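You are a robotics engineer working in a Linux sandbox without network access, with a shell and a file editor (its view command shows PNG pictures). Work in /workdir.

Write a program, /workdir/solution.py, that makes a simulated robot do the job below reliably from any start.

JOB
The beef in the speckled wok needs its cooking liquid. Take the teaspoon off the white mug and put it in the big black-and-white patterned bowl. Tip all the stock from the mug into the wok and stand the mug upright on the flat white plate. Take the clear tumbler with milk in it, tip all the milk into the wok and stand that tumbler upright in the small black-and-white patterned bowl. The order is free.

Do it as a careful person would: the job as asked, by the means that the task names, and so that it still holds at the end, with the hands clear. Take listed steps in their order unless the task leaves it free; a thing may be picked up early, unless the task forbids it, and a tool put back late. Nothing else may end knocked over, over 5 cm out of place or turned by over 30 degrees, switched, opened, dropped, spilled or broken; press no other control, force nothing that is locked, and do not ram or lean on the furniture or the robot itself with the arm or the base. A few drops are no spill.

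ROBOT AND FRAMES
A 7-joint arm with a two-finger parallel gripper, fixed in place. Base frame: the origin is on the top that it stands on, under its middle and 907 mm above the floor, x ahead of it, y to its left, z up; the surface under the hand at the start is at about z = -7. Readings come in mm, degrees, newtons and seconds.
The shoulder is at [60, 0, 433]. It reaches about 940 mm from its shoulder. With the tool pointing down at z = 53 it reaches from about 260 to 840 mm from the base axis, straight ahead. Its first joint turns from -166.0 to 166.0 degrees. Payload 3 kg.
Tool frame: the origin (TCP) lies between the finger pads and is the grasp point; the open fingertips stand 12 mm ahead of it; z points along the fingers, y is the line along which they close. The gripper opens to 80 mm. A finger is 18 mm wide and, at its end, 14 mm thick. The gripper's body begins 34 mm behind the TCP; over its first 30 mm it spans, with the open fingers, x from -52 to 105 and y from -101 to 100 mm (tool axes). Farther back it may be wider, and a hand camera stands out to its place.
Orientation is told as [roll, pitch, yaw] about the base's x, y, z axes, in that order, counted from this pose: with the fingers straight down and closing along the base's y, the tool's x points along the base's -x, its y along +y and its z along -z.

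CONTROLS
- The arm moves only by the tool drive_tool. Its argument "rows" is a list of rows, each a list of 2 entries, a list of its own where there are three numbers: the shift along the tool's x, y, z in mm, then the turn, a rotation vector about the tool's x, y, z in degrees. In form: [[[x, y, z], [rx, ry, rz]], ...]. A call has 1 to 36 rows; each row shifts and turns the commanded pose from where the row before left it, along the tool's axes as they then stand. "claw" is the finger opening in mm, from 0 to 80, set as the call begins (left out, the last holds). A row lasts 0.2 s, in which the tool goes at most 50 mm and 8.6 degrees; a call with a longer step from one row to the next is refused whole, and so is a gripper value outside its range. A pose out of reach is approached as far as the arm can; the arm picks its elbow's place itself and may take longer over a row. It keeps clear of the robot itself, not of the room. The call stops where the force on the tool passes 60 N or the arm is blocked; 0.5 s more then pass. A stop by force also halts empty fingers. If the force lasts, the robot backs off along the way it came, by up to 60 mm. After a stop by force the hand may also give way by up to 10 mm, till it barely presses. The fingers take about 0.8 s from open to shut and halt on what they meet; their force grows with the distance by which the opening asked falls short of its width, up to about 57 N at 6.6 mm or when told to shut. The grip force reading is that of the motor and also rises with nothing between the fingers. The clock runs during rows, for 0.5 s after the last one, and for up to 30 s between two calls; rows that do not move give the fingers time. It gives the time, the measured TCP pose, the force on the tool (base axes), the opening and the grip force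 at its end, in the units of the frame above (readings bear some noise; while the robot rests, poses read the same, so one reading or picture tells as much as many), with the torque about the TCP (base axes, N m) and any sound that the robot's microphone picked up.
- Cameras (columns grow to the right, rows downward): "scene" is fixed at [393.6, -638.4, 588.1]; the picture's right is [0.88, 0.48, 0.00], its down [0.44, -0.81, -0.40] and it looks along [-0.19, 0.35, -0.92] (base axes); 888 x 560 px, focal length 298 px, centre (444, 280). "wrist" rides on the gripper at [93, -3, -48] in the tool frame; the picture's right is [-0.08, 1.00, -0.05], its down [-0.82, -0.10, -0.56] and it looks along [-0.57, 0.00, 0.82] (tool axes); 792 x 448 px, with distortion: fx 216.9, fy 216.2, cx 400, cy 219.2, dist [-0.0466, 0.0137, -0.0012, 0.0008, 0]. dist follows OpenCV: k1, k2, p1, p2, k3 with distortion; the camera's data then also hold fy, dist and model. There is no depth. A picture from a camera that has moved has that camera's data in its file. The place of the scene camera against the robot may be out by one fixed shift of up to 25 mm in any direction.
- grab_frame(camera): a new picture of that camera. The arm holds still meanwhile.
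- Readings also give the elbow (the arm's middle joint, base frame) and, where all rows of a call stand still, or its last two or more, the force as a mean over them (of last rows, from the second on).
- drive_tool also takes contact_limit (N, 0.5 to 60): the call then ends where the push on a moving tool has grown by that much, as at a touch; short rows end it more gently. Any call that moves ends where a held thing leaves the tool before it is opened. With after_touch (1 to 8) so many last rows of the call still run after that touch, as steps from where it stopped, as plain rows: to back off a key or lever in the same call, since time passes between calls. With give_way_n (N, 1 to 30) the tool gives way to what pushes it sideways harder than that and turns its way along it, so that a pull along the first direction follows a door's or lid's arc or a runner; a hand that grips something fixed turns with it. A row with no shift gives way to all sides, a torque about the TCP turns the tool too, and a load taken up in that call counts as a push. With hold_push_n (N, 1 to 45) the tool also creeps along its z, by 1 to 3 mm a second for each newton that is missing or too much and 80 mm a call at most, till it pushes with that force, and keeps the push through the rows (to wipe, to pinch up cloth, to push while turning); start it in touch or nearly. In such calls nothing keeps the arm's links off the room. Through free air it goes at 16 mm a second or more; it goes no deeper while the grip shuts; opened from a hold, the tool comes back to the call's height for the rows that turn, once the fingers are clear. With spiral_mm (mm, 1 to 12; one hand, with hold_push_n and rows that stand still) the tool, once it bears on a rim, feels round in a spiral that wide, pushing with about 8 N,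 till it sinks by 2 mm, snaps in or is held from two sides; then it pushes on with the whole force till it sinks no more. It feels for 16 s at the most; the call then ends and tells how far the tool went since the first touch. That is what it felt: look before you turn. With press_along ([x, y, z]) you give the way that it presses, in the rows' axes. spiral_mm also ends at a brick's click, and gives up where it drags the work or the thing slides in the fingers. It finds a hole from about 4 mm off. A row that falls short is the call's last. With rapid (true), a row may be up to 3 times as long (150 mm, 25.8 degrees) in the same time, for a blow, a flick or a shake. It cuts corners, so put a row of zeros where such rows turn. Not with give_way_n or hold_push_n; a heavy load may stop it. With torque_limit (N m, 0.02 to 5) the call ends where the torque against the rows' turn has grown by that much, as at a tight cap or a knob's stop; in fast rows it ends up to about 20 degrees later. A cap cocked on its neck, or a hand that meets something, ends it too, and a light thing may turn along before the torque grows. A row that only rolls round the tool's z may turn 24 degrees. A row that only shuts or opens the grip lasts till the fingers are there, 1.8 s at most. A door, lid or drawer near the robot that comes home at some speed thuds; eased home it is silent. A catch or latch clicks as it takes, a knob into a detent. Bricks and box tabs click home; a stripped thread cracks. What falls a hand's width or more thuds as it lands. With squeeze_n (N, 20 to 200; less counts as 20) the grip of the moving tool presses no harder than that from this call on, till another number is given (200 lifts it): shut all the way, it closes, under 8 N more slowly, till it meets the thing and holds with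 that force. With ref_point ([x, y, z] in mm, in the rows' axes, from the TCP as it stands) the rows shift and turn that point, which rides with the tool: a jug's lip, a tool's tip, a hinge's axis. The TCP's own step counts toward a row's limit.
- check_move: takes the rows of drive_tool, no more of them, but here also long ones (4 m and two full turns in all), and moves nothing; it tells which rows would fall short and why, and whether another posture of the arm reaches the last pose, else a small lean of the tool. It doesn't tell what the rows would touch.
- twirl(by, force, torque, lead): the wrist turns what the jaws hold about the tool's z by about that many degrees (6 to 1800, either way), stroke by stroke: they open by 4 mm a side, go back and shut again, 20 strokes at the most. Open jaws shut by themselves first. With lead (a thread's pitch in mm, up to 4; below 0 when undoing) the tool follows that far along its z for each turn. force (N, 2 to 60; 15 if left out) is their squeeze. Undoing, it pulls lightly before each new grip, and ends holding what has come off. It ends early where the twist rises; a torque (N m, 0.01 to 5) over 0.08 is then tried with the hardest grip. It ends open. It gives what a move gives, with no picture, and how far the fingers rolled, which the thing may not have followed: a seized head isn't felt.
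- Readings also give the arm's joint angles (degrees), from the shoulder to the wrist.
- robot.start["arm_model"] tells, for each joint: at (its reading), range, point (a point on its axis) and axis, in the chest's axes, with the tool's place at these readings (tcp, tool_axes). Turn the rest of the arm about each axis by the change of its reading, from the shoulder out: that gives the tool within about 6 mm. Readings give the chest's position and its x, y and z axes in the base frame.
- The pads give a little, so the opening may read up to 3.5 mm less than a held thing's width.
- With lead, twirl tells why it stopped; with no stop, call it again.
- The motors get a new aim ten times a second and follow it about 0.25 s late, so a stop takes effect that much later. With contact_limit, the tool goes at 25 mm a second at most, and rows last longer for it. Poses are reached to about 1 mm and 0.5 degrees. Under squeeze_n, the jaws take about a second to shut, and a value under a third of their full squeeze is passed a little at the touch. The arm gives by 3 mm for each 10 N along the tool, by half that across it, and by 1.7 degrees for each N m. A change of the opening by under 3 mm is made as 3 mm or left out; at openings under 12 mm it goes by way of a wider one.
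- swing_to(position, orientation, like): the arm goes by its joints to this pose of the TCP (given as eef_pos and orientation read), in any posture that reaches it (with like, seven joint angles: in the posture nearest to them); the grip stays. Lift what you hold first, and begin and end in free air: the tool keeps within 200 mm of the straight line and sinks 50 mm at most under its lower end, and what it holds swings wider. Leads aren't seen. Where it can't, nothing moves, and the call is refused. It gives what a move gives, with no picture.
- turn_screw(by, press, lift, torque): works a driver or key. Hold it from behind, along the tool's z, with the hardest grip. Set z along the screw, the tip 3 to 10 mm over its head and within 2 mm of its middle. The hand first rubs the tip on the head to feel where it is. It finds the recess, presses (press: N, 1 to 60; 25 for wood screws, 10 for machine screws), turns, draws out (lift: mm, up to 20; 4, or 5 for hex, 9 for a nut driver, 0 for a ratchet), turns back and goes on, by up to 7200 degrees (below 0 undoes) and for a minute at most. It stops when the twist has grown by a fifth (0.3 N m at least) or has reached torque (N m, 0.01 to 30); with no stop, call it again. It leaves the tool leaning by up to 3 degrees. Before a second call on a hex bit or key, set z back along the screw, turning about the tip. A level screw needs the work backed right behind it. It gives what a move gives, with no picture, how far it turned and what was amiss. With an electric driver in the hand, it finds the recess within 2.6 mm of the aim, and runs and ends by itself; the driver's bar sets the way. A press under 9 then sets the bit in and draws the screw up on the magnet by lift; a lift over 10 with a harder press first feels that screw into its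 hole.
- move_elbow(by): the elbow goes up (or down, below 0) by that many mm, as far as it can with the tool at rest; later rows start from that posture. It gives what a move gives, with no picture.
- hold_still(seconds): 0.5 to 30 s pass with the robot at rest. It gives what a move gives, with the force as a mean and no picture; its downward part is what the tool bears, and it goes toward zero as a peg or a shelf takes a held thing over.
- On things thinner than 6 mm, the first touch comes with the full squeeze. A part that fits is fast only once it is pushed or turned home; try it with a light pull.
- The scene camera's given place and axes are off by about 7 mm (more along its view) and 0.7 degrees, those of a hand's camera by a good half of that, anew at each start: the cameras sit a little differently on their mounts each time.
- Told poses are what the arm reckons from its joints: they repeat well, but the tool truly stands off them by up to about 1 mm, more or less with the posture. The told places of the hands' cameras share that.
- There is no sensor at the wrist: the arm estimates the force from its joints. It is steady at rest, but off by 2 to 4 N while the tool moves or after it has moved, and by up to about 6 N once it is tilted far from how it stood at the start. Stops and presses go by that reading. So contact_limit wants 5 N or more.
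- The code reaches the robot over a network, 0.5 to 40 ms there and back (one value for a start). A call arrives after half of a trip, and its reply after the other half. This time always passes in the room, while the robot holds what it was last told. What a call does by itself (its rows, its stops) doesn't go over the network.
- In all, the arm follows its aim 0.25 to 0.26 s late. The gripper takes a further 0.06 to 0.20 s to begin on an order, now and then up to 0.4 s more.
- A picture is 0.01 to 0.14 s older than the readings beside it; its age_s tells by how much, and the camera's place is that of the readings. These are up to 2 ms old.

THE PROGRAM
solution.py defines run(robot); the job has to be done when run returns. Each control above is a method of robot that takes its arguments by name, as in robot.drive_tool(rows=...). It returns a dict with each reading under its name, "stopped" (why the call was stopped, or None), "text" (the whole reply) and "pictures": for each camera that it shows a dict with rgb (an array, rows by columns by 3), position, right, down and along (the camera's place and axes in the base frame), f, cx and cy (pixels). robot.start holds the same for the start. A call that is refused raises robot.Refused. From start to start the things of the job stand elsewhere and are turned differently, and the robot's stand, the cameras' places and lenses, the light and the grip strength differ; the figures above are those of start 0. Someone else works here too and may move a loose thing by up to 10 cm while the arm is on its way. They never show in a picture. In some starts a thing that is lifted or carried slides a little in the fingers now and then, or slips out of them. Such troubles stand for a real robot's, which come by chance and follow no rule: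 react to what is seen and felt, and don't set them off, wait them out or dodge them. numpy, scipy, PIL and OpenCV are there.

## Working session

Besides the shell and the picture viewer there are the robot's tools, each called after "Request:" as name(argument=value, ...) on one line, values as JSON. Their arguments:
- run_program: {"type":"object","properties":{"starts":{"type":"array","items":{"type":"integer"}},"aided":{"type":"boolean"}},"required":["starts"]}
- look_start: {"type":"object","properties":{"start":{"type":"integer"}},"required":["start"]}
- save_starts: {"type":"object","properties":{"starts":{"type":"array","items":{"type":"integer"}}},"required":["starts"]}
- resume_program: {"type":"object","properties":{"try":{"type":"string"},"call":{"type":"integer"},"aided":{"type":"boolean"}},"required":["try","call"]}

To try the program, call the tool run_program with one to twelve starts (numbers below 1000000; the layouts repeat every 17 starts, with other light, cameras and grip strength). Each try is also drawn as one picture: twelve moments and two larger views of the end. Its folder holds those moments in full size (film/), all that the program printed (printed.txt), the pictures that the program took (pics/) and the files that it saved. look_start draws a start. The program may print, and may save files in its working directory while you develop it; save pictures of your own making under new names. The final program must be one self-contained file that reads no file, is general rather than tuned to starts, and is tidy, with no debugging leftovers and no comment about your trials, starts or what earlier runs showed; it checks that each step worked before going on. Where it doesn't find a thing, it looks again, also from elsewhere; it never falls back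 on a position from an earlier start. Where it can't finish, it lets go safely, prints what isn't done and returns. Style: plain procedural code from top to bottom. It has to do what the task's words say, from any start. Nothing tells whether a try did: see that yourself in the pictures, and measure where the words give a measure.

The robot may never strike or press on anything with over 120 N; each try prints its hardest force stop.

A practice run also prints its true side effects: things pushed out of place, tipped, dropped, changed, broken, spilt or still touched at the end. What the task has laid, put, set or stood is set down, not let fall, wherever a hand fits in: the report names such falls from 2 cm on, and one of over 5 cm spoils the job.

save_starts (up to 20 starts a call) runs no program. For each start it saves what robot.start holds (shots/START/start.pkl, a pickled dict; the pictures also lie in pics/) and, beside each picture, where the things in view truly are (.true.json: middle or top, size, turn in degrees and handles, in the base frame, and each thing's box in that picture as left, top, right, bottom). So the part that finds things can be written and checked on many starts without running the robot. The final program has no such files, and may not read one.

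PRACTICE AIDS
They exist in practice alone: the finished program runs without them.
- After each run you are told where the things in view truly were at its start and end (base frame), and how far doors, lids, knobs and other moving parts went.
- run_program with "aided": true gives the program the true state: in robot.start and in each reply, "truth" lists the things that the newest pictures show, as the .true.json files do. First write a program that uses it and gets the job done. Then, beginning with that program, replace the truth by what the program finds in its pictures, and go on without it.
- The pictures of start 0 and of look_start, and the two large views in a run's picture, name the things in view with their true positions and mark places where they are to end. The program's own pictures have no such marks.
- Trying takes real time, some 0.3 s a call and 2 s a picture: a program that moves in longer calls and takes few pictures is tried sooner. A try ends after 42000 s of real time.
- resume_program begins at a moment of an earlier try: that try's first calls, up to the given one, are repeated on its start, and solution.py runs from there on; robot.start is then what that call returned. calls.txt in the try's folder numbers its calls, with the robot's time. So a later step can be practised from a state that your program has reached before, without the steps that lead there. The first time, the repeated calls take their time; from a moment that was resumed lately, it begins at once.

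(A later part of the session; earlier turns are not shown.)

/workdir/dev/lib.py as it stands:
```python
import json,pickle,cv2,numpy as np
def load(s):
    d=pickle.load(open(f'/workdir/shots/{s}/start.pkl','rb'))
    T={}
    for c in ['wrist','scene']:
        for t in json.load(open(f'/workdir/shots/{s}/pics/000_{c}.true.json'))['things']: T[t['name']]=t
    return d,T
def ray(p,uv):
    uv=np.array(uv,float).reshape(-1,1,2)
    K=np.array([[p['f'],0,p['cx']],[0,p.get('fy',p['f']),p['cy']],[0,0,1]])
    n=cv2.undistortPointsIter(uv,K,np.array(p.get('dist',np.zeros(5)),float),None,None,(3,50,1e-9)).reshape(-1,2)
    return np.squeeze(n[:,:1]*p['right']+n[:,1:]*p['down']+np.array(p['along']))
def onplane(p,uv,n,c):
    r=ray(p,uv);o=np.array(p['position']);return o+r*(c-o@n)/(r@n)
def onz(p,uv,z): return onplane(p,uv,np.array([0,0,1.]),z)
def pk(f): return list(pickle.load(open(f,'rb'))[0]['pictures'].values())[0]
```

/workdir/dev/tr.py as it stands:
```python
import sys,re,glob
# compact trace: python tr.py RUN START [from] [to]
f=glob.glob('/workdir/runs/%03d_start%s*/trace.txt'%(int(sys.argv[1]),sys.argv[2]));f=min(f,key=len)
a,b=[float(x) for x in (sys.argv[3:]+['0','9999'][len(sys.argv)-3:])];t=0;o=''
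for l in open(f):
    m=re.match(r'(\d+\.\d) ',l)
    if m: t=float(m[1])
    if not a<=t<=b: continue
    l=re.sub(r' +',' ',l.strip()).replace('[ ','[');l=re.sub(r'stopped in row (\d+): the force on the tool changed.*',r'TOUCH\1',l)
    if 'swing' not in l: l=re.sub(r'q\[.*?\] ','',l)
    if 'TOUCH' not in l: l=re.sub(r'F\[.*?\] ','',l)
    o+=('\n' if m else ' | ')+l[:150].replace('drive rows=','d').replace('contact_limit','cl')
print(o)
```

```bash
cd /workdir/dev; python tr.py 27 59 0 30 | cut -c1-260; cat src/d_pic.py
```

```text
 | TRUE teaspoon [732 -311 93 -168 3] | TRUE serving bowl [904 43 35 -82 0] | TRUE mug [715 -315 40 -168 0] | TRUE speckled wok [415 -336 50 122 0] | TRUE side plate [837 -177 2 -163 0] | TRUE tumbler [679 -162 38 173 0] | TRUE cereal bowl [473 34 21 171 0]
2.2 swing [416.2 -31.4 352.6] q[-30 -33 30 161 10 46 -42] op 80.0/0.0 | best 0 of 1 ease 25 cost 0 [90.1 45.2 -68.3 146.1 48.5 11.6 -145.9]
7.0 swing [304. 203.2 187.4] q[12 -2 28 166 10 22 -42] op 80.0/0.1
10.0 swing [436.3 164.3 191.9] q[83 13 -52 157 25 11 -91] op 80.0/0.0
11.9 swing [548.5 24.8 234.7] q[89 43 -68 147 44 10 -143] op 80.0/0.1 | pic 0
13.6 d5 [735.1 -39.4 238.5] op 80.0/0.1 | pic 1
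15.3 d5 [669. -250.3 225. ] op 80.0/0.2 | pic 2 | rim wok 480 [455.5 -416.3 78.5] 1.013 0.24 | rim big bowl 480 [905.5 42.1 77.4] 1.004 0.53 | rim plate 480 [837.4 -177.9 11.8] 0.995 0.80 | rim small bowl 480 [472.8 33.2 49.2] 0.997 0.59 | rim tumbler 480 [679
19.5 swing [617. -299.5 238.8] q[28 42 -51 120 62 16 -197] op 80.0/0.0 | pic 3
21.7 d6 [787.9 -148.5 243.9] op 80.0/0.1 | pic 4
23.8 d6 [676.6 80.4 264.6] op 80.0/0.1 | pic 5 | rim wok 480 [533.8 -259.5 85.3] 0.978 0.21 | TROUBLE I cannot find the wok
25.4 d1 [676.6 80.4 264.4] op 80.0/0.0 | best 0 of 1 ease 25 cost 0 None
26.8 d4 [565.7 34.7 235.1] op 80.0/0.0 | pic 6
28.6 d5 [748.9 -42.4 237.5] op 80.0/0.0 | pic 7
# ---------------------------------------------------------------- pictures

def project(pic, points):
    """Pixels of points, and which of them lie in the picture."""
    offset = np.asarray(points, float) - pic["position"]
    depth = offset @ pic["along"]
    x, y = (offset @ pic[axis] / np.maximum(depth, 1e-3) for axis in ("right", "down"))
    r2 = np.minimum(x * x + y * y, 6)
    k1, k2, p1, p2, k3 = pic.get("dist", np.zeros(5))
    gain = 1 + r2 * (k1 + r2 * (k2 + r2 * k3))
    u = pic["f"] * (x * gain + 2 * p1 * x * y + p2 * (r2 + 2 * x * x)) + pic["cx"] - 0.5
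    v = pic.get("fy", pic["f"]) * (y * gain + p1 * (r2 + 2 * y * y) + 2 * p2 * x * y) + pic["cy"] - 0.5
    rows, columns = pic["rgb"].shape[:2]
    inside = (depth > 5) & (r2 < 6) & (u > 1) & (u < columns - 2) & (v > 1) & (v < rows - 2)
    return np.clip(np.stack([u, v], -1), -3000, 3000), inside


def sample(pic, image, points):
    """Values of an image where points appear, and which of them lie in the picture."""
    pixels, inside = project(pic, points)
    table = pixels.reshape(-1, pixels.shape[-2], 2).astype(np.float32)
    values = cv2.remap(image, table, None, cv2.INTER_LINEAR, borderMode=cv2.BORDER_REPLICATE)
    return values.reshape(inside.shape + image.shape[2:]), inside


def brightness(pic, blur):
    """The picture in grey, where 1 is about as bright as the counter."""
    grey = cv2.GaussianBlur(pic["rgb"].astype(np.float32).mean(2), (0, 0), blur)
    return grey / np.float32(np.percentile(grey, 70))


def camera_shift(pics):
    """How far the wrist camera sits from its told place, in tool axes, from the dark sides of the pads."""
    edge = np.vstack([grid([9], [9], np.linspace(-4, 7.5, 6)), grid([9], np.linspace(3, 7.5, 6), [9.3]),
                      grid([9], np.linspace(3, 7.5, 6), [-5.8])])
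    outward = np.repeat([Y, UP, -UP], 6, 0)
    finger = np.vstack([grid([9], [11, 12.5], [-6, -2, 2, 6]), [[9, 13, -9], [9, 14.5, -12], [9, 16, -15]]])

    def match(pic, side, shifts, gap):
        shade = np.log(brightness(pic, gap) + 0.1)
        dark, around, white = (
            sample(pic, shade, placed(pic["tool"], (points + Y * pic["opening"] / 2) * [1, side, 1]
                                      - shifts[:, None]))[0]
            for points in (edge - outward * gap, edge + outward * gap, finger))
        contrast = np.clip(around - dark, -0.5, 1.2).reshape(-1, 3, 6).mean(2)
        return (np.sqrt(np.maximum(contrast, 0)) @ [1.5, 1, 0.7] + np.minimum(white.mean(1) - dark.mean(1), 0.8)
                - 2 * dark.std(1) - 3 * white.std(1))

    best = np.zeros(3)
    for reach, step, gap in ((19.5, 1.5, 1.5), (3, 0.5, 0.9), (1, 0.2, 0.7)):
        shifts = best + grid(*[np.arange(-reach, reach + step / 2, step)] * 3)
        scores = np.mean([match(pic, side, shifts, gap) for pic, side in product(pics, (-1, 1))], 0)
        best = shifts[scores.argmax()]
    return best, scores.max()


def hidden_by(pic, points, centres, radii):
    """Which points lie behind any of some balls."""
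    rays = points - pic["position"]
    reach = length(rays)
    hidden = np.zeros(reach.shape, bool)
    for centre, radius in zip(centres - pic["position"], radii):
        nearest = np.clip(rays @ centre / reach, 0, reach)
        hidden |= centre @ centre - 2 * nearest * (rays @ centre) / reach + nearest ** 2 < radius ** 2
    return hidden


def clear_of_hand(pic):
    """Which pixels of a wrist picture show neither the fingers nor the palm."""
    half = pic["opening"] / 2
    blocks = [grid([-10, 10], side * (half + np.array(across)), along) for side in (-1, 1)
              for across, along in (((-2, 16), (-6, 12)), ((3, 22), (-16, -6)), ((6, 31), (-40, -16)))]
    blocks += [grid([-10, 20], [y, y + 20], [-50, -35]) for y in range(-100, 100, 20)]
    clear = np.ones(pic["rgb"].shape[:2], np.uint8)
    for block in blocks:
        cv2.fillConvexPoly(clear, cv2.convexHull(project(pic, placed(pic["tool"], block))[0].astype(np.int32)), 0)
    return clear


def edge_distances(pic):
    """For 16 directions: how far each pixel is from an edge that gets brighter that way, in quarter pixels."""
    shade = brightness(pic, 1.0) * 2000
    dx, dy = cv2.Sobel(shade, -1, 1, 0), cv2.Sobel(shade, -1, 0, 1)
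    slope = np.hypot(dx, dy) + 1e-3
    sharp = cv2.morphologyEx(slope, cv2.MORPH_TOPHAT, np.ones((7, 7)))
    grain = max(np.median(sharp), 25)
    edges = pic["clear"] * cv2.Canny(np.int16(dx * sharp / slope), np.int16(dy * sharp / slope),
                                     2.5 * grain, 5 * grain, L2gradient=True)
    way = np.degrees(np.arctan2(dy, dx))
    away = [np.uint8((edges == 0) | (np.abs(wrap(way - angle)) > 22)) for angle in np.arange(16) * 22.5]
    return np.uint8([np.minimum(4 * cv2.distanceTransform(mask, cv2.DIST_L2, 5), 255) for mask in away])


def find_hob(job, pics):
    """The pose of the middle of the black hob, at whose front corner the robot stands, and how well it shows."""
    cell, half = 6, 170
    steps = np.arange(-half, half + 1) * cell
    points = grid(steps, steps, [job.counter + 5]).reshape(len(steps), len(steps), 3)
    column = job.arm.points[0] * [1, 1, 0] + np.outer(range(130, 500, 60), UP)
    total, weight = np.zeros((2, len(steps), len(steps)), np.float32)
    for pic in pics:
        values, seen = sample(pic, brightness(pic, 0.7), points)
        for height in (60, 100):
            on_stand = points + (pic["position"] - points) * height / pic["position"][2]
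            seen &= (np.abs(on_stand[..., 0] + 20) > 215) | (np.abs(on_stand[..., 1]) > 195)
        seen &= ~hidden_by(pic, points, column, [95] * len(column))
        share = seen * (4.0 * sample(pic, pic["clear"], points)[0] if "clear" in pic else 1.0)
        total += share * np.clip((0.5 - values) * 6, -0.5, 1)
        weight += share
    darkness = total / np.maximum(weight, 1)
    window = grid(*[np.arange(-64, 65) * cell] * 2, [0]).reshape(129, 129, 3)
    beyond = (np.abs(window[8:-8, 8:-8, :2]) - HOB_HALF).max(2)
    pattern = np.select([beyond < -24, beyond < 0, beyond < 24], [0.15, 1, -1]).astype(np.float32)
    shifts = window[56:-56, 56:-56].reshape(-1, 3)
    best = (-np.inf, None)
    for axes in [turn(UP, angle) for angle in range(-90, 91)]:
        table = ((window + HOB_FROM_STAND) @ axes.T / cell + half)[..., 1::-1].astype(np.float32)
        scores = cv2.matchTemplate(cv2.remap(darkness, table, None, cv2.INTER_LINEAR), pattern, cv2.TM_CCORR)
        scores = scores.ravel() / np.abs(pattern).sum() - 0.02 * (length(shifts) / 50) ** 2
        if scores.max() > best[0]:
            best = (scores.max(), pose(axes @ (shifts[scores.argmax()] + HOB_FROM_STAND) + UP * job.counter, axes))
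    return best[::-1]


def calibrated(job, pic):
    """A picture of the wrist camera with its true place, the tool's pose and the opening added."""
    tool = camera_pose(pic) @ np.linalg.inv(job.camera)
    pic = dict(pic, tool=tool, opening=job.now["opening"], position=pic["position"] + tool[:3, :3] @ job.camera_shift)
    pic["clear"] = clear_of_hand(pic)
    pic["edges"] = edge_distances(pic)
    return pic


def camera_pose(pic):
    axes = Rotation.from_matrix(np.array([pic["right"], pic["down"], pic["along"]]).T)
    return pose(pic["position"], axes.as_matrix())


def look(job):
    return calibrated(job, job.robot.grab_frame(camera="wrist")["pictures"]["wrist"])
```

```bash
cd /workdir/dev; cat src/a_head.py src/e_find.py
```

```text
"""Put the teaspoon in the big bowl, then empty the tumbler and the mug into the wok and set them down.

Everything is found with the wrist camera, which is first calibrated on the finger pads. Cups are
pinched at the rim. Each move is rehearsed on a model of the arm, to keep it off the cooker hood,
the wall and the things on the counter. Lengths are in mm and angles in degrees; a pose is a 4 x 4 matrix.
"""
from collections import namedtuple
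from contextlib import suppress
from itertools import product
from types import SimpleNamespace

import cv2
import numpy as np
from scipy.optimize import least_squares
from scipy.sparse import csr_matrix
from scipy.sparse.csgraph import dijkstra
from scipy.spatial import cKDTree
from scipy.spatial.transform import Rotation

X, Y, UP = np.eye(3)
FINGERS_DOWN = np.diag([-1.0, 1.0, -1.0])
STILL = [[0, 0, 0], [0, 0, 0]]

# Usual outer radius of a vessel's rim, its height over the counter, the least match that counts as seeing it, and the
# edges that it shows: each as its distance from the outside, and 1 or -1 where it gets brighter or darker outwards.
Vessel = namedtuple("Vessel", "radius height least edges")
VESSELS = {
    "wok": Vessel(144, 92, 0.3, [(0, 0), (3, 0)]),
    "big bowl": Vessel(105, 85, 0.5, [(0, 0)]),
    "plate": Vessel(100, 20, 0.5, [(0, 0)]),
    "small bowl": Vessel(63, 57, 0.5, [(0, 0)]),
    "tumbler": Vessel(39.5, 91, 0.42, [(0, 1), (3, -1)]),
    "mug": Vessel(39.5, 95, 0.28, [(0, 0), (3.6, 1)])}
# Where each cup is to stand, how far under that vessel's rim it will rest, and the radius of its foot.
Cup = namedtuple("Cup", "stand sunk foot")
CUPS = {"tumbler": Cup("small bowl", 45, 32.5), "mug": Cup("plate", 11, 36.5)}
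# The teaspoon from the tip of its bowl to the end of its stem: place, half width, height of its edge.
SPOON = np.array([
    [-70, 1, 11], [-68, 5.5, 11], [-62, 10.5, 10.5], [-55, 13.5, 10], [-47, 14.5, 10], [-39, 13.5, 10], [-32, 11, 10],
    [-25, 5, 10.5], [-20, 2.7, 11.5], [-10, 2.3, 12.5], [10, 2.6, 7], [30, 2.9, 2], [45, 3.4, -0.5], [66, 4, -1],
    [70, 1, -1]])
HOB_HALF = (302, 185)
HOB_FROM_STAND = (317, -405, 0)  # roughly, in the hob's axes


class Trouble(Exception):
    """A step cannot go on."""


# ---------------------------------------------------------------- geometry

def turn(axis, angle):
    return Rotation.from_rotvec(np.asarray(axis, float) * angle, degrees=True).as_matrix()


def heading(angle):
    angle = np.radians(angle)
    return np.stack([np.cos(angle), np.sin(angle), 0 * angle], -1)


def bearing(vector):
    return np.degrees(np.arctan2(vector[1], vector[0]))


def wrap(angle):
    return (angle + 180) % 360 - 180


def length(vectors):
    return np.linalg.norm(vectors, axis=-1)


def grid(*axes):
    return np.stack(np.meshgrid(*axes, indexing="ij"), -1).reshape(-1, len(axes)).astype(float)


def pose(position=(0, 0, 0), axes=np.eye(3)):
    result = np.eye(4)
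    result[:3, :3], result[:3, 3] = axes, position
    return result


def placed(frame, points):
    return np.asarray(points, float) @ frame[:3, :3].T + frame[:3, 3]


def raised(frame, by):
    return pose(UP * by) @ frame


def tilt_of(frame):
    return np.degrees(np.arccos(np.clip(frame[2, 2], -1, 1)))


def leaning(direction, lean):
    """Tool axes whose fingers lean from straight down towards a direction, with the camera on top."""
    return turn(UP, direction) @ turn(Y, -lean) @ np.diag([1.0, -1.0, -1.0])


def tool_pose(reading):
    axes = Rotation.from_euler("xyz", reading["orientation"], degrees=True).as_matrix() @ FINGERS_DOWN
    return pose(reading["eef_pos"], axes)


# ---------------------------------------------------------------- finding things

def outline(points, shade=0):
    """A chain of points as rows of: point, tangent, and 1 or -1 where its right side is brighter or darker."""
    tangents = np.gradient(points, axis=0)
    return np.c_[points, tangents / length(tangents)[:, None], np.full(len(points), shade)]


def rim_outline(name):
    kind = VESSELS[name]
    ring = heading(np.arange(0, 360, 7.5))
    return np.vstack([outline(ring * (kind.radius - inset), shade) for inset, shade in kind.edges])


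def cup_outline(name, eye):
    """The rim of a cup and the outline of its body, for an eye at a place in the cup's axes."""
    kind = VESSELS[name]
    half = np.degrees(np.arccos(min(kind.radius / length(eye[:2]), 0.9)))
    arc = heading(bearing(eye) + np.linspace(-half, half, 24))
    foot = arc * CUPS[name].foot - UP * kind.height
    sides = [outline(np.linspace(foot[end], arc[end] * kind.radius, 14)) for end in (0, -1)]
    return np.vstack([rim_outline(name), outline(foot), *sides])


def handle_outline():
    arc = heading(np.linspace(-75, 75, 14))[:, [0, 2, 1]]
    return np.vstack([outline(arc * size + [40, side, -42]) for size in ([37, 0, 31], [28, 0, 22]) for side in (-3, 3)])


def match(pics, shape, frames, blur):
    """For each of several poses of an outline, the share of it that lies on edges, within a blur in pixels."""
    if len(frames) > 15000:
        return np.hstack([match(pics, shape, half, blur) for half in np.array_split(frames, 2)])
    points = shape[:, :3] @ frames[:, :3, :3].transpose(0, 2, 1) + frames[:, None, :3, 3]
    ahead = points + shape[:, 3:6] @ frames[:, :3, :3].transpose(0, 2, 1)
    total, count = 0, 0.2 * len(shape)
    for pic in pics:
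        closeness = max(170 / length(points[0].mean(0) - pic["position"]), 1)
        nearness = np.exp(-0.5 * (np.arange(256) / 4 / blur / closeness) ** 2)
        pixels, seen = project(pic, points)
        tangent = project(pic, ahead)[0] - pixels
        right = np.rint(np.degrees(np.arctan2(tangent[..., 1], tangent[..., 0])) / 22.5).astype(int) + 4
        column, row = np.moveaxis(np.rint(pixels).astype(int), -1, 0) * seen
        brighter, across, darker = (nearness[pic["edges"][(right + by) % 16, row, column]] for by in (0, 4, 8))
        seen &= pic["clear"][row, column] > 0
        total += (seen * (np.maximum(brighter * (shape[:, 6] >= 0), darker * (shape[:, 6] <= 0)) - 0.7 * across)).sum(1)
        count += seen.sum(1)
    return total / count


def varied(frame, changes):
    """A pose changed by rows of: shift along and turn about its own x, y and z, and growth in percent."""
    frames = np.tile(np.eye(4), (len(changes), 1, 1))
    frames[:, :3, 3] = changes[:, :3]
    frames[:, :3, :3] = Rotation.from_rotvec(changes[:, 3:6], degrees=True).as_matrix()
    frames[:, :3, :3] *= 1 + changes[:, 6, None, None] / 100
    return frame @ frames


def fit(job, pics, shape, frame, spread):
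    """Fit an outline near a pose, each change within about its spread: the pose, the scale and the match."""
    changes = job.random.normal(size=(700, 7))
    for blur in (3, 2.2, 1.6, 1.2, 1, 1, 1):
        scores = match(pics, shape, varied(frame, changes * spread), blur)
        best = changes[np.argsort(0.006 * (changes[:, np.nonzero(spread)[0]] ** 2).sum(1) - scores)[:24]]
        changes = best[job.random.integers(12, size=200)]
        changes += job.random.normal(size=(200, len(best))) @ (best - best.mean(0)) / 6
    fitted = varied(frame, best.mean(0)[None] * spread)
    scale = length(fitted[0, :3, 0])
    return pose(fitted[0, :3, 3], fitted[0, :3, :3] / scale), scale, match(pics, shape, fitted, 1.2)[0]


def search(job, pics, shape, frames, spread, tries=3):
    """The best fit of an outline, begun from the most promising of many poses."""
    scores = match(pics, shape[::2], frames, 3.5)
    fits = []
    for _ in range(tries):
        frame = frames[scores.argmax()]
        fits.append(fit(job, pics, shape, frame, spread))
        scores[np.abs((frames - frame) * [40, 0, 0, 1]).max((1, 2)) < 14] = -1
    return max(fits, key=lambda found: found[2])


def spoon_outline():
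    places = np.r_[-70, -69, -67, np.arange(-64, 67, 4.5), 68.5, 70]
    side = np.c_[places, np.interp(places, *SPOON[:, :2].T), np.interp(places, *SPOON[:, ::2].T)]
    return np.vstack([outline(side), outline(side * [1, -1, 1])])


def spread_around(centre, reach, step, turns=(0,)):
    """Level poses on a grid within reach of a point."""
    offsets = grid(*[np.arange(-(reach // step), reach // step + 1) * step] * 2, [0])
    frames = np.array([pose(centre, turn(UP, angle)) for angle in turns])
    shifts = np.zeros((len(offsets), 1, 4, 4))
    shifts[:, 0, :3, 3] = offsets
    return (frames + shifts[length(offsets) <= reach]).reshape(-1, 4, 4)


def dark_inside(pics, centres):
    """Which places show a white ring round a dark middle, as the mug does whether full or empty."""
    ring, found = heading(np.arange(0, 360, 30)), False
    for pic in pics:
        (rim, seen), (middle, _) = (sample(pic, brightness(pic, 1), centres[:, None] + points)
                                    for points in (ring * 37, ring * 15 - UP * 65))
        white = seen & (rim > 1.5 * np.percentile(middle, 40, axis=1, keepdims=True) + 0.12)
        found |= white.sum(1) >= np.maximum(0.6 * seen.sum(1), 5)
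    return found


def find_rim(job, name, pics, centre, reach, rise=0, margin=0):
    """Look for a vessel within reach of a point and clear of the others; if it shows, note where it is."""
    kind = VESSELS[name]
    frames = spread_around(centre, reach, 8)
    for other in job.rims.keys() - job.worked_on - {name, name in CUPS and CUPS[name].stand}:
        apart = length((frames[:, :3, 3] - job.rims[other].centre)[:, :2])
        frames = frames[apart >= min(0.7 * (job.rims[other].radius + kind.radius), apart.max())]
    if name == "mug" and reach:
        dark = dark_inside(pics, frames[:, :3, 3])
        frames = frames[dark >= dark.any()]
    frame, scale, score = search(job, pics, rim_outline(name), frames, [5, 5, rise, 0, 0, 0, 3], 1 + reach // 70)
    TRACE("rim", name, reach, frame[:3, 3], "%.3f %.2f" % (scale, score))
    if score < kind.least + margin:
        return False
    job.rims[name] = SimpleNamespace(centre=frame[:3, 3], radius=scale * kind.radius)
    return True


def drift_of(job, name, pic):
    """Find a vessel again in a picture and tell how far it is from where it was."""
    before = job.rims[name].centre
    if not (find_rim(job, name, [pic], before, 0, margin=0.1) or find_rim(job, name, [pic], before, 140)):
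        raise Trouble(f"the {name} is not to be seen")
    return length(job.rims[name].centre - before)
```

```bash
cd /workdir/dev; cat src/f_job.py
```

```text
# ---------------------------------------------------------------- looking round

# Places to look down from, in the hob's axes: x, y, z, direction and lean of the fingers.
LOOKOUTS = [(250, 400, 240, -55, 33), (430, 320, 245, -45, 35), (345, 115, 230, -55, 31),
            (300, 70, 245, -50, 27), (470, 220, 250, -40, 36), (360, 450, 270, -50, 30)]


def lookouts(job, first):
    return [job.hob @ pose(place[:3], leaning(*place[3:])) for place in LOOKOUTS[first:first + 3]]


def get_clear(job):
    """Calibrate the wrist camera, find out how the room lies, and draw the arm away from the hood."""
    pics = job.now["pictures"]
    job.camera = np.linalg.inv(tool_pose(job.now)) @ camera_pose(pics["wrist"])
    job.camera_shift, _ = camera_shift([calibrated(job, pics["wrist"])])
    job.hob_pics = [calibrated(job, pics["wrist"]), pics["scene"]]
    job.hob, _ = find_hob(job, job.hob_pics)
    swing_straight(job, way_out(job))


def survey(job):
    """Find the vessels and the height of the counter, from more places if one of them does not show."""
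    job.rims = {name: rim for name, rim in job.rims.items() if name in job.settled}
    job.worked_on, job.posts = set(), STAND + [(placed(job.hob, [400, 200, 130]), 420)]
    for first in (0, 3):
        places = lookouts(job, first)
        begin_best(job, [places])
        pics = [look(job)]
        for place in places[1:]:
            move(job, [place], 45)
            pics.append(look(job))
        job.surveys.append(pics)
        job.hob, _ = find_hob(job, job.hob_pics + pics)
        for name, kind in VESSELS.items():
            if name not in job.rims:
                find_rim(job, name, pics, placed(job.hob, [370, 220, kind.height]), 480, rise=6)
        if len(job.rims) == len(VESSELS):
            break
    else:
        raise Trouble("I cannot find the " + " or the ".join(VESSELS.keys() - job.rims.keys()))
    job.counter = job.hob[2, 3] = np.median([rim.centre[2] - VESSELS[name].height for name, rim in job.rims.items()])
    for name, rim in job.rims.items():
        rim.centre[2] = (rim.centre[2] + rim_height(job, name, rim.centre)) / 2
    turns = np.arange(0, 360, 4)
    job.handle = turns[match(pics, handle_outline(), spread_around(job.rims["mug"].centre, 0, 1, turns), 1.5).argmax()]
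    job.posts = STAND


def on_stand(job, name, place):
    stand = job.rims[CUPS[name].stand]
    return length((place - stand.centre)[:2]) < 0.4 * stand.radius


def rim_height(job, name, place):
    """How high the rim of a vessel lies when it stands at a place."""
    floor = job.counter
    if name in CUPS and on_stand(job, name, place):
        floor = job.rims[CUPS[name].stand].centre[2] - CUPS[name].sunk
    return floor + VESSELS[name].height * job.rims[name].radius / VESSELS[name].radius


def outward(job, point):
    return bearing(point - job.arm.points[0])


def palm_height(lean):
    """How far the lower edge of the palm lies over the TCP."""
    return heading(lean) @ [34, -21, 0]


def viewpoint(grip):
    """Where the camera has a clear view of what is to be gripped."""
    return raised(grip @ pose([-15, 0, -55]), 25)


def holding(job):
    return job.now["opening"] > 1.2 and job.now["gripper_force"] > 8


def pick_up(job, name, place, grip, lifted):
    """Shut the fingers on a thing at a place and lift it a little; grip is the tool's pose in the thing's axes."""
    set_claw(job, 0)
    job.load = SimpleNamespace(name=name, origin=place, grip=grip, first_grip=grip)
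    if holding(job):
        move(job, [lifted], 8)
    if not holding(job):
        raise Trouble(f"the {name} is not in the fingers")


def release(job):
    set_claw(job, min(job.now["opening"] + (20 if job.load.name in CUPS else 8), 80))
    job.load = None


# ---------------------------------------------------------------- the teaspoon

def spoon_on_mug(job, pic):
    """The pose of the spoon if it lies across the mug."""
    frames = spread_around(job.rims["mug"].centre, 30, 5, range(0, 360, 6))
    spoon, _, score = search(job, [pic], spoon_outline(), frames, [4, 3, 0, 0, 0, 4, 2], 5)
    TRACE("spoon", spoon[:3, 3], int(bearing(spoon[:3, 0])), "%.2f" % score)
    return spoon if score > 0.45 else None


def spoon_in_bowl(job, pic):
    level = spread_around(np.r_[job.rims["big bowl"].centre[:2], job.counter + 22], 30, 5, range(0, 360, 6))
    frames = np.vstack([level @ pose(axes=turn(Y, pitch)) for pitch in (-14, 0, 14)])
    score = search(job, [pic], spoon_outline(), frames, [4, 3, 5, 0, 6, 4, 0], 5)[2]
    TRACE("laid", "%.2f" % score)
    return score > 0.38


def fallen_spoon(job):
    """The pose of the spoon flat on the counter or propped on the mug, where the first survey showed no such shape."""
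    spots = spread_around(placed(job.hob, [430, 170, 8]), 300, 9, range(0, 360, 10))
    spots = spots[length((spots[:, :3, 3] - job.arm.points[0])[:, :2]) < REACH]
    for name in job.rims.keys() - {"plate"}:
        spots = spots[length((spots[:, :3, 3] - job.rims[name].centre)[:, :2]) > 20 + 0.6 * job.rims[name].radius]
    frames = [spots, spots @ pose(axes=turn(X, 180))]
    if "mug" not in job.emptied:
        spots = spread_around(np.r_[job.rims["mug"].centre[:2], job.counter], 90, 9, range(0, 360, 15))
        frames += [spots @ pose(UP * 70 * heading(pitch)[1], turn(Y, -pitch) @ turn(X, roll))
                   for pitch, roll in product((50, 60, 70, 80), range(0, 360, 60))]
    frames, shape = np.vstack(frames) @ pose(-6 * UP), spoon_outline()

    def gain(poses, blur):
        first, last = (match(job.surveys[number], shape[::2], poses, blur) for number in (0, -1))
        return last - np.maximum(first, 0.15)

    fits = np.array([fit(job, job.surveys[-1], shape, frame, [4, 4, 2, 12, 3, 4, 2])[0]
                     for frame in frames[np.argsort(-gain(frames, 3))[:20]]])
    gains = gain(fits, 1.2)
    TRACE("fallen", fits[gains.argmax()][:3, 3], int(bearing(fits[gains.argmax()][:3, 0])), -np.sort(-100 * gains).astype(int))
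    if gains.max() < 0.31:
        raise Trouble("the teaspoon is not to be seen")
    return fits[gains.argmax()]


def take_spoon_off_mug(job):
    """Grip the spoon across its bowl and lift it; False if it does not lie on the mug."""
    job.worked_on = {"mug"}
    for _ in range(4):
        centre = job.rims["mug"].centre
        begin_best(job, [[viewpoint(pose(centre, leaning(outward(job, centre) + by, 35)))] for by in (-20, 0, 20)])
        pic = look(job)
        job.surveys[-1].append(pic)
        drift_of(job, "mug", pic)
        spoon = spoon_on_mug(job, pic)
        if spoon is None:
            return False
        grips = [pose([-48, 0, 10.5], leaning(0, lean)) for lean in (45, 37, 28)]
        paths = [[raised(spoon @ grip, by) for by in (45, 0, 75)] for grip in grips]
        grip = grips[begin_best(job, paths, [0, 10, 24])]
        pic = look(job)
        spoon = spoon_on_mug(job, pic) if drift_of(job, "mug", pic) < 10 else None
        if spoon is None:
            continue
        if drive(job, [spoon @ grip], claw=50, contact_limit=8) and drift_of(job, "mug", look(job)) < 5:
            pick_up(job, "teaspoon", spoon, grip, raised(spoon @ grip, 25))
            move(job, [raised(spoon @ grip, 75)], 20)
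            return True
        move(job, [raised(spoon @ grip, 60)], 15)
    raise Trouble("I cannot get hold of the teaspoon")


def take_fallen_spoon(job, spoon, flat):
    """Grip a propped spoon by its top, and a flat one wherever there is room; the pads turn its stem into line."""
    job.worked_on, wok = {"plate"}, job.rims["wok"]
    paths, in_line, costs = [], [], []
    for along, way, skew, lean in grid([-47, -8, 15, 45] if flat else [60], bearing(spoon[:3, 0]) + np.array([0, 180]),
                                       range(-60, 61, 20), [0, 14, 28, 42]):
        if along < -20 and abs(skew) > 20:
            continue
        point = placed(spoon, X * along)
        if flat:
            point[2] = job.counter + 16
        grip, turned = pose(point, leaning(way + skew, lean)), pose(point, turn(UP, skew * flat)) @ pose(-point) @ spoon
        under_wok = max(wok.radius + 15 - length((placed(turned, SPOON * X) - wok.centre)[:, :2]).min(), 0)
        away = pose(heading(bearing(point - wok.centre)) * under_wok) @ grip
        trailing = max((point - spoon[:3, 3]) @ heading(way), 0)
        paths.append([raised(grip, 100), grip, raised(away, 20), raised(away, 125)])
        in_line.append(turned)
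        costs.append((abs(skew) + abs(along) + under_wok) / 6 + trailing / 2 + job.random.uniform(0, 6))
    set_claw(job, 66)
    number = begin_best(job, paths, costs, needed=-10)
    _, grip, away, lifted = paths[number]
    drive(job, [raised(grip, -10 * flat)], 4, contact_limit=6)
    tool = raised(tool_pose(job.now), 1)
    if tool[2, 3] > grip[2, 3] + 20:
        raise Trouble("the hand does not get down to the teaspoon")
    move(job, [tool])
    pick_up(job, "teaspoon", in_line[number], np.linalg.inv(in_line[number]) @ tool, away)
    move(job, [lifted], 15)


def laying_path(job, direction, lean, back):
    """Tool poses that lower the spoon into the big bowl as far as the palm and the round bottom allow."""
    bowl = job.rims["big bowl"]
    ends = placed(pose(axes=leaning(0, lean)) @ np.linalg.inv(job.load.grip), [[-70, 0, 6], [-47, 0, 0], [70, 0, -2]])
    floors = job.counter + 80 * np.abs(ends[:, 0] / bowl.radius - back) ** 3
    rise = max((floors - ends[:, 2]).max() - bowl.centre[2], 5 - palm_height(lean))
    place = bowl.centre - heading(direction) * back * bowl.radius
    tool = pose(place + UP * rise, leaning(direction, lean))
    return [pose(place + UP * (75 + 50 * np.round(max(rise, 0) / 50)), leaning(direction, 38)), raised(tool, 35), tool]


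def move_spoon(job):
    job.mug_is_free = False
    if not take_spoon_off_mug(job):
        job.mug_is_free = True
        spoon = fallen_spoon(job)
        job.mug_is_free = flat = spoon[2, 0] < 0.5
        take_fallen_spoon(job, spoon, flat)
    job.worked_on = {"big bowl"}
    for _ in range(4):
        options = grid(outward(job, job.rims["big bowl"].centre) + np.arange(-40, 61, 20), range(11, 45, 3),
                       np.linspace(0.63, -0.42, 6))
        paths = np.array([laying_path(job, *option) for option in options])
        heights = (paths[:, -1] @ np.linalg.inv(job.load.grip))[:, 2, 3]
        option = options[begin_best(job, paths, 4 * (heights - heights.min()))]
        if drift_of(job, "big bowl", look(job)) < 15:
            break
    above, near, lay = laying_path(job, *option)
    if drive(job, [near, raised(lay, 15)], 20, 5):
        drive(job, [lay], 3, contact_limit=6)
    release(job)
    job.mug_is_free = True
    move(job, [near, above], 20)
    if not spoon_in_bowl(job, look(job)):
        raise Trouble("the teaspoon does not show in the big bowl")


# ---------------------------------------------------------------- the cups

# A cup is tipped over a point of its rim well round from the pinch, so that its weight hardly twists it in the pads.
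LIP_FROM_PINCH = 145
# Stages of pouring: the cup's tilt, the height of its lip over the wok's rim, and the way that it tips, in the hob's
# axes, when it is pinched on the left and on the right.
POURING = [(0, 123, -145, -115), (55, 93, -193, -149), (75, 72, -182, -155), (95, 58, -150, -165), (110, 60, -142, -168)]


def pouring_poses(job, name, grip):
    """Poses of a cup that tip it over the wok."""
    side = np.sign(grip[1, 3])
    mouths = bearing(job.hob[:3, 0]) + np.array(POURING)[:, 2 if side > 0 else 3]
    spot = job.rims["wok"].centre - heading(mouths[-1]) * 25 + job.hob[:3, 1] * 15
    from_lip = pose(-X * job.rims[name].radius, turn(UP, side * (LIP_FROM_PINCH - 90)))
    return np.array([pose(spot + UP * height, turn(UP, mouth) @ turn(Y, tilt)) @ from_lip
                     for (tilt, height, *_), mouth in zip(POURING, mouths)])


def at_carrying_height(job, cup):
    return raised(cup, job.rims["wok"].centre[2] + POURING[0][1] - cup[2, 3])


def take_cup(job, name):
    """Pinch a cup's rim in a way that also lets it be poured, and lift it."""
    job.worked_on = {name}
    flare = np.degrees((VESSELS[name].radius - CUPS[name].foot) / VESSELS[name].height)
    for _ in range(4):
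        rim = job.rims[name]
        options, paths, costs = [], [], []
        for side, by, lean in product((1, -1), (-40, -20, 0, 20), (25, 35)):
            direction = outward(job, rim.centre) + by
            if name == "mug" and abs(wrap(direction + 90 * side - job.handle)) < 50:
                continue
            cup = pose(rim.centre, turn(UP, direction))
            grip = pose([0, side * (rim.radius - 4), 5 - palm_height(lean)], turn(X, -side * flare) @ leaning(0, lean))
            carried = [cup, at_carrying_height(job, cup), *pouring_poses(job, name, grip)[:name not in job.emptied]]
            options.append((direction, grip))
            paths.append([viewpoint(cup @ grip), *carried @ grip])
            costs.append(2.5 * (lean - 25) + 20 * (side < 0))
        direction, grip = options[begin_best(job, paths, costs)]
        if drift_of(job, name, look(job)) > 15:
            continue
        cup = pose(job.rims[name].centre, turn(UP, direction))
        move(job, [raised(cup @ grip, 24 - grip[2, 3])], 15, claw=32)
        if drive(job, [cup @ grip], contact_limit=8) and find_rim(job, name, [look(job)], cup[:3, 3], 0):
            if length(job.rims[name].centre - cup[:3, 3]) < 5:
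                pick_up(job, name, cup, grip, raised(cup @ grip, 25))
                look_at_load(job, must_be_firm=True)
                return
        move(job, [raised(cup @ grip, 45), viewpoint(cup @ grip)], 15)
    raise Trouble(f"I cannot get hold of the {name}")


def look_at_load(job, must_be_firm=False):
    """Note how the cup sits in the fingers now, and give a picture without the part that the cup hides."""
    name, pic = job.load.name, look(job)
    pivot = pose(job.load.grip[:3, 3])
    cup = pic["tool"] @ np.linalg.inv(job.load.grip)
    shape = cup_outline(name, placed(np.linalg.inv(cup), pic["position"]))
    shape[:, :3] -= pivot[:3, 3]
    frames = varied(cup @ pivot, grid([0], [0], range(-30, 7, 2), [0], range(-36, 37, 3), [0], [0]))
    frame, _, score = search(job, [pic], shape, frames, [3, 1, 3, 2, 5, 0, 1])
    TRACE("in hand", "%.2f" % score, (np.linalg.inv(cup @ pivot) @ frame)[:3, 3], Rotation.from_matrix((np.linalg.inv(cup) @ frame)[:3, :3]).as_rotvec(degrees=True)[:2])
    if not holding(job):
        raise Trouble(f"the {name} is not in the fingers")
    if score > 0.35:
        cup = frame @ np.linalg.inv(pivot)
        job.load.grip = np.linalg.inv(cup) @ pic["tool"]
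    if must_be_firm and (score <= 0.35 or job.load.grip[2, 3] > job.load.first_grip[2, 3] + 7):
        raise Trouble(f"the {name} has slid in the fingers")
    ring = heading(np.arange(0, 360, 20)) * (job.rims[name].radius + 3)
    corners = project(pic, placed(cup, np.vstack([ring, ring - UP * VESSELS[name].height])))[0]
    cv2.fillConvexPoly(pic["clear"], cv2.convexHull(corners.astype(np.int32)), 0)
    return pic


def levelled_load(job):
    """The pose of what is held when it is brought level and to the height at which it clears all vessels."""
    thing = tool_pose(job.now) @ np.linalg.inv(job.load.grip)
    return at_carrying_height(job, pose(thing[:3, 3], turn(UP, bearing(thing[:3, 1]) - 90)))


def tip(job, stages, shift, angle):
    """Take the cup through poses over the wok, as much higher as the hand needs."""
    rises = np.arange(0, 91, 15)
    paths = [raised(stages, rise) @ job.load.grip for rise in rises]
    number, least = easiest(job, paths, 1.2 * rises)
    TRACE("best", number, "of", len(paths), "ease", int(least), "cost", rises[number], None)
    if least < LEAST_EASE:
        raise Trouble("the arm has no room over the wok")
    move(job, paths[number], shift, angle)


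def pour(job, name):
    move(job, [levelled_load(job) @ job.load.grip], 20, 5)
    for _ in range(4):
        tip(job, pouring_poses(job, name, job.load.grip)[:1], 35, 7)
        if drift_of(job, "wok", look_at_load(job, must_be_firm=True)) < 15:
            break
    stages, elbow = pouring_poses(job, name, job.load.grip), job.now["elbow"][2]
    set_elbow(job, job.now["chest position"][2] + 20)
    tip(job, stages[:2], 25, 6)
    look_at_load(job)
    for rest in (stages[2:], stages[-1:], stages[-1:]):
        tip(job, rest, 12, 3.5)
        job.now = job.robot.hold_still(seconds=2)
        look_at_load(job)
        if tilt_of(tool_pose(job.now) @ np.linalg.inv(job.load.grip)) > 102:
            job.emptied.add(name)
            break
    tip(job, stages[[2, 0]], 35, 8)
    set_elbow(job, elbow)
    if name not in job.emptied:
        raise Trouble(f"the {name} does not tip far enough")


def resting_pose(job, name, direction, short):
    """The pose of a cup on its stand, by short nearer to the robot than the middle."""
    centre = job.rims[CUPS[name].stand].centre
    place = np.r_[centre[:2], rim_height(job, name, centre)] - short * heading(outward(job, centre))
    return pose(place, turn(UP, direction))


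def stand_cup(job, name):
    stand, sunk, _ = CUPS[name]
    job.worked_on = {name, stand}
    move(job, [levelled_load(job) @ job.load.grip], 20, 5)
    for _ in range(4):
        options = grid(outward(job, job.rims[stand].centre) + np.arange(-90, 31, 15),
                       [0, 12, 24, 36] if stand == "plate" else [0])
        aside = pose([-45, -0.5 * job.load.grip[1, 3], 0])
        paths = [[at_carrying_height(job, cup) @ aside, raised(cup, sunk + 25), raised(cup, -5)] @ job.load.grip
                 for cup in [resting_pose(job, name, *option) for option in options]]
        option = options[begin_best(job, paths, options[:, 1] ** 2 / 10)]
        if drift_of(job, stand, look_at_load(job)) < 15:
            break
    move(job, [raised(resting_pose(job, name, *option), by) for by in (sunk + 25, 20)] @ job.load.grip, 20)
    if drift_of(job, stand, look_at_load(job)) > 15:
        raise Trouble(f"the {stand} has been moved")
    rest = resting_pose(job, name, *option) @ job.load.grip
    if tool_pose(job.now)[2, 3] > rest[2, 3] + 9:
        move(job, [raised(rest, 12)], 6, 3)
    if drive(job, [raised(tool_pose(job.now), -24)], 2, contact_limit=6):
        raise Trouble(f"nothing bears the {name}")
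    job.rims[name].centre = (tool_pose(job.now) @ np.linalg.inv(job.load.grip))[:3, 3]
    release(job)
    move(job, [raised(rest, 45), viewpoint(rest)], 15)
    pic = look(job)
    drift_of(job, name, pic)
    find_rim(job, stand, [pic], job.rims[stand].centre, 0)
    TRACE("offset", job.rims[name].centre - resting_pose(job, name, *option)[:3, 3])
    if length((job.rims[name].centre - resting_pose(job, name, *option)[:3, 3])[:2]) > 0.13 * job.rims[stand].radius:
        raise Trouble(f"the {name} does not stand straight")
    job.settled |= {name, stand}


def move_cup(job, name):
    if name == "mug" and not job.mug_is_free:
        raise Trouble("the teaspoon still lies on the mug")
    take_cup(job, name)
    if name not in job.emptied:
        pour(job, name)
    stand_cup(job, name)


# ---------------------------------------------------------------- the whole job

def back_off(job):
    """Put what is still held back where it came from, and draw the hand away."""
    if job.load and holding(job):
        home, level = job.load.origin, levelled_load(job)
        if length((level - home)[:2, 3]) > 20:
            drive(job, [level, at_carrying_height(job, home), raised(home, 15)] @ job.load.grip, 25, 6)
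        drive(job, [raised(tool_pose(job.now), -250)], 3, contact_limit=6)
    if job.load:
        release(job)
    here = tool_pose(job.now)
    drive(job, [raised(here, max(job.counter + 160 - here[2, 3], 0))], 15)


def run(robot):
    job = SimpleNamespace(robot=robot, arm=read_arm(robot.start), now=robot.start, counter=-6, rims={}, posts=STAND,
                          task=None, worked_on=set(), emptied=set(), settled=set(), mug_is_free=False, load=None,
                          surveys=[], camera_shift=np.zeros(3), random=np.random.default_rng(0))
    failures, surveyed = dict.fromkeys(["teaspoon", *CUPS], 0), False
    with suppress(Trouble):
        get_clear(job)
    while failures and min(failures.values()) < 6:
        job.task = min(failures, key=lambda name: failures[name] // 2)
        try:
            if not surveyed:
                survey(job)
                surveyed = True
            if job.task in CUPS:
                move_cup(job, job.task)
            else:
                move_spoon(job)
            del failures[job.task]
        except (Trouble, robot.Refused) as trouble:
            print(f"Trouble with the {job.task}: {trouble}.")
            TRACE("TROUBLE", trouble)
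            failures[job.task] += 1
            surveyed = False
            back_off(job)
    job.worked_on = set()
    with suppress(Trouble):
        begin_best(job, [[place] for place in lookouts(job, 0)])
    for name in failures:
        if name in CUPS.keys() - job.emptied:
            print(f"Not done: the {name} is not emptied into the wok.")
        print(f"Not done: the {name} is not set down at the {CUPS[name].stand if name in CUPS else 'big bowl'}.")
```

```bash
cd /workdir/dev; cat common.py; cat pics.py; python pics.py 27/59:0,1,2,3,4,5
```

```text
from lib import *
import glob,time,sys,os
exec(compile(''.join(open(f).read() for f in sorted(glob.glob('/workdir/dev/src/*.py'))),'/workdir/solution.py','exec'))
np.set_printoptions(precision=0,suppress=True,linewidth=220)
def mkjob(d): return SimpleNamespace(arm=read_arm(d),now=d,counter=-6,rims={},posts=[],load=np.zeros((0,4)),random=np.random.default_rng(0))
def I(x): return np.round(x).astype(int).tolist()
def loadrun(f):
    st,log,T,sh=pickle.load(open(f+'/log.pkl','rb'))[:4];return st,log,T
def truerims(T):
    z=T['tumbler']['foot_top_z'][0];c=lambda n:np.array([*T[n]['centre'][:2],T[n]['foot_top_z'][1]])
    w=c('speckled wok')-90.5*heading(T['speckled wok']['yaw']);w[2]=z+92
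    return {'wok':w,'big bowl':c('serving bowl'),'plate':c('side plate'),'small bowl':c('cereal bowl'),'mug':c('mug')-19*heading(T['mug']['yaw']),'tumbler':c('tumbler')},z
def sheet(ims,c,f='/workdir/dev/o.png'):
    ims=list(ims)
    while len(ims)%c: ims.append(0*ims[0])
    cv2.imwrite(f,np.vstack([np.hstack(ims[i:i+c]) for i in range(0,len(ims),c)])[:,:,::-1])
def label(im,t):
    im=np.ascontiguousarray(im);cv2.putText(im,str(t),(4,18),0,.6,(255,0,0),2);return im
def rect(p,c,half,cell,R=np.eye(3)):
    n=int(2*half/cell);g=(np.arange(n)-(n-1)/2)*cell
    return sample(p,p['rgb'],(grid(-g,-g,[0])@R.T+c).reshape(n,n,3))[0]
def prep(p):
    p['clear']=clear_of_hand(p);p['edges']=edge_distances(p);return p
def TRACE(*a): print(*a)
_mk=mkjob
def mkjob(d):
    j=_mk(d);j.worked_on=set();j.task=None;j.posts=list(STAND);return j
def why(job,q):
    """worst ball and obstacle"""
    global ROOM
    c=clearance(job,q[None])[0];b=c.argmin();nl=len(LINK_BALLS)
    ball='L%d'%b if b<nl else 'H%s'%I(HAND_BALLS[b-nl][:3])
    tool,points,axes=forward(job.arm,q[None])
    if b<nl: j,f,a,s,d,r=LINK_BALLS[b];p=points[0,j]+axes[0,f]*a+axes[0,s]*d
    else: p=placed(tool[0],HAND_BALLS[b-nl][:3])
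    te=np.minimum(q-job.arm.low,job.arm.high-q)
    return 'clear %d %s at hob %s; j%d end %d'%(c[b],ball,I(placed(np.linalg.inv(job.hob),p)),te.argmin()+1,te.min())
def explain(job,path,q):
    print('  begin',I(q),why(job,q));q=q[None]
    for k,(a,b) in enumerate(zip(path,path[1:])):
        n=steps_between(a,b,40,12);w=[]
        for i in range(1,n+1):
            q2,m=solve(job.arm,between(a[None],b[None],i/n),q,4);w.append((ease(job,q2)[0]-10*max(m[0]-1.5,0),why(job,q2[0]),m[0],np.abs(q2-q).max()));q=q2
        e=min(w);print('  ->%d'%(k+1),I(q[0]),'ease %d %s miss %.1f whirl %d'%(*e[:3],max(x[3] for x in w)))
def truejob(sn):
    d,T=load(sn);R,z=truerims(T);job=mkjob(d);job.hob=np.load('/workdir/dev/hobs.npy')[sn];job.counter=job.hob[2,3]=z;job.load=None;job.emptied=set()
    job.rims={n:SimpleNamespace(centre=c.copy(),radius=VESSELS[n].radius) for n,c in R.items()};return job,T
from common import *
ims=[]
for a in sys.argv[1:]:
    f,idx=a.split(':');r,s=f.split('/');log=loadrun(f'/workdir/runs/{int(r):03d}_start{s}')[1]
    for i in idx.split(','): ims.append(label(cv2.resize(log[int(i)]['rgb'],(528,299),interpolation=cv2.INTER_AREA),f'{s}-{int(i)%len(log)}'))
sheet(ims,3)
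```

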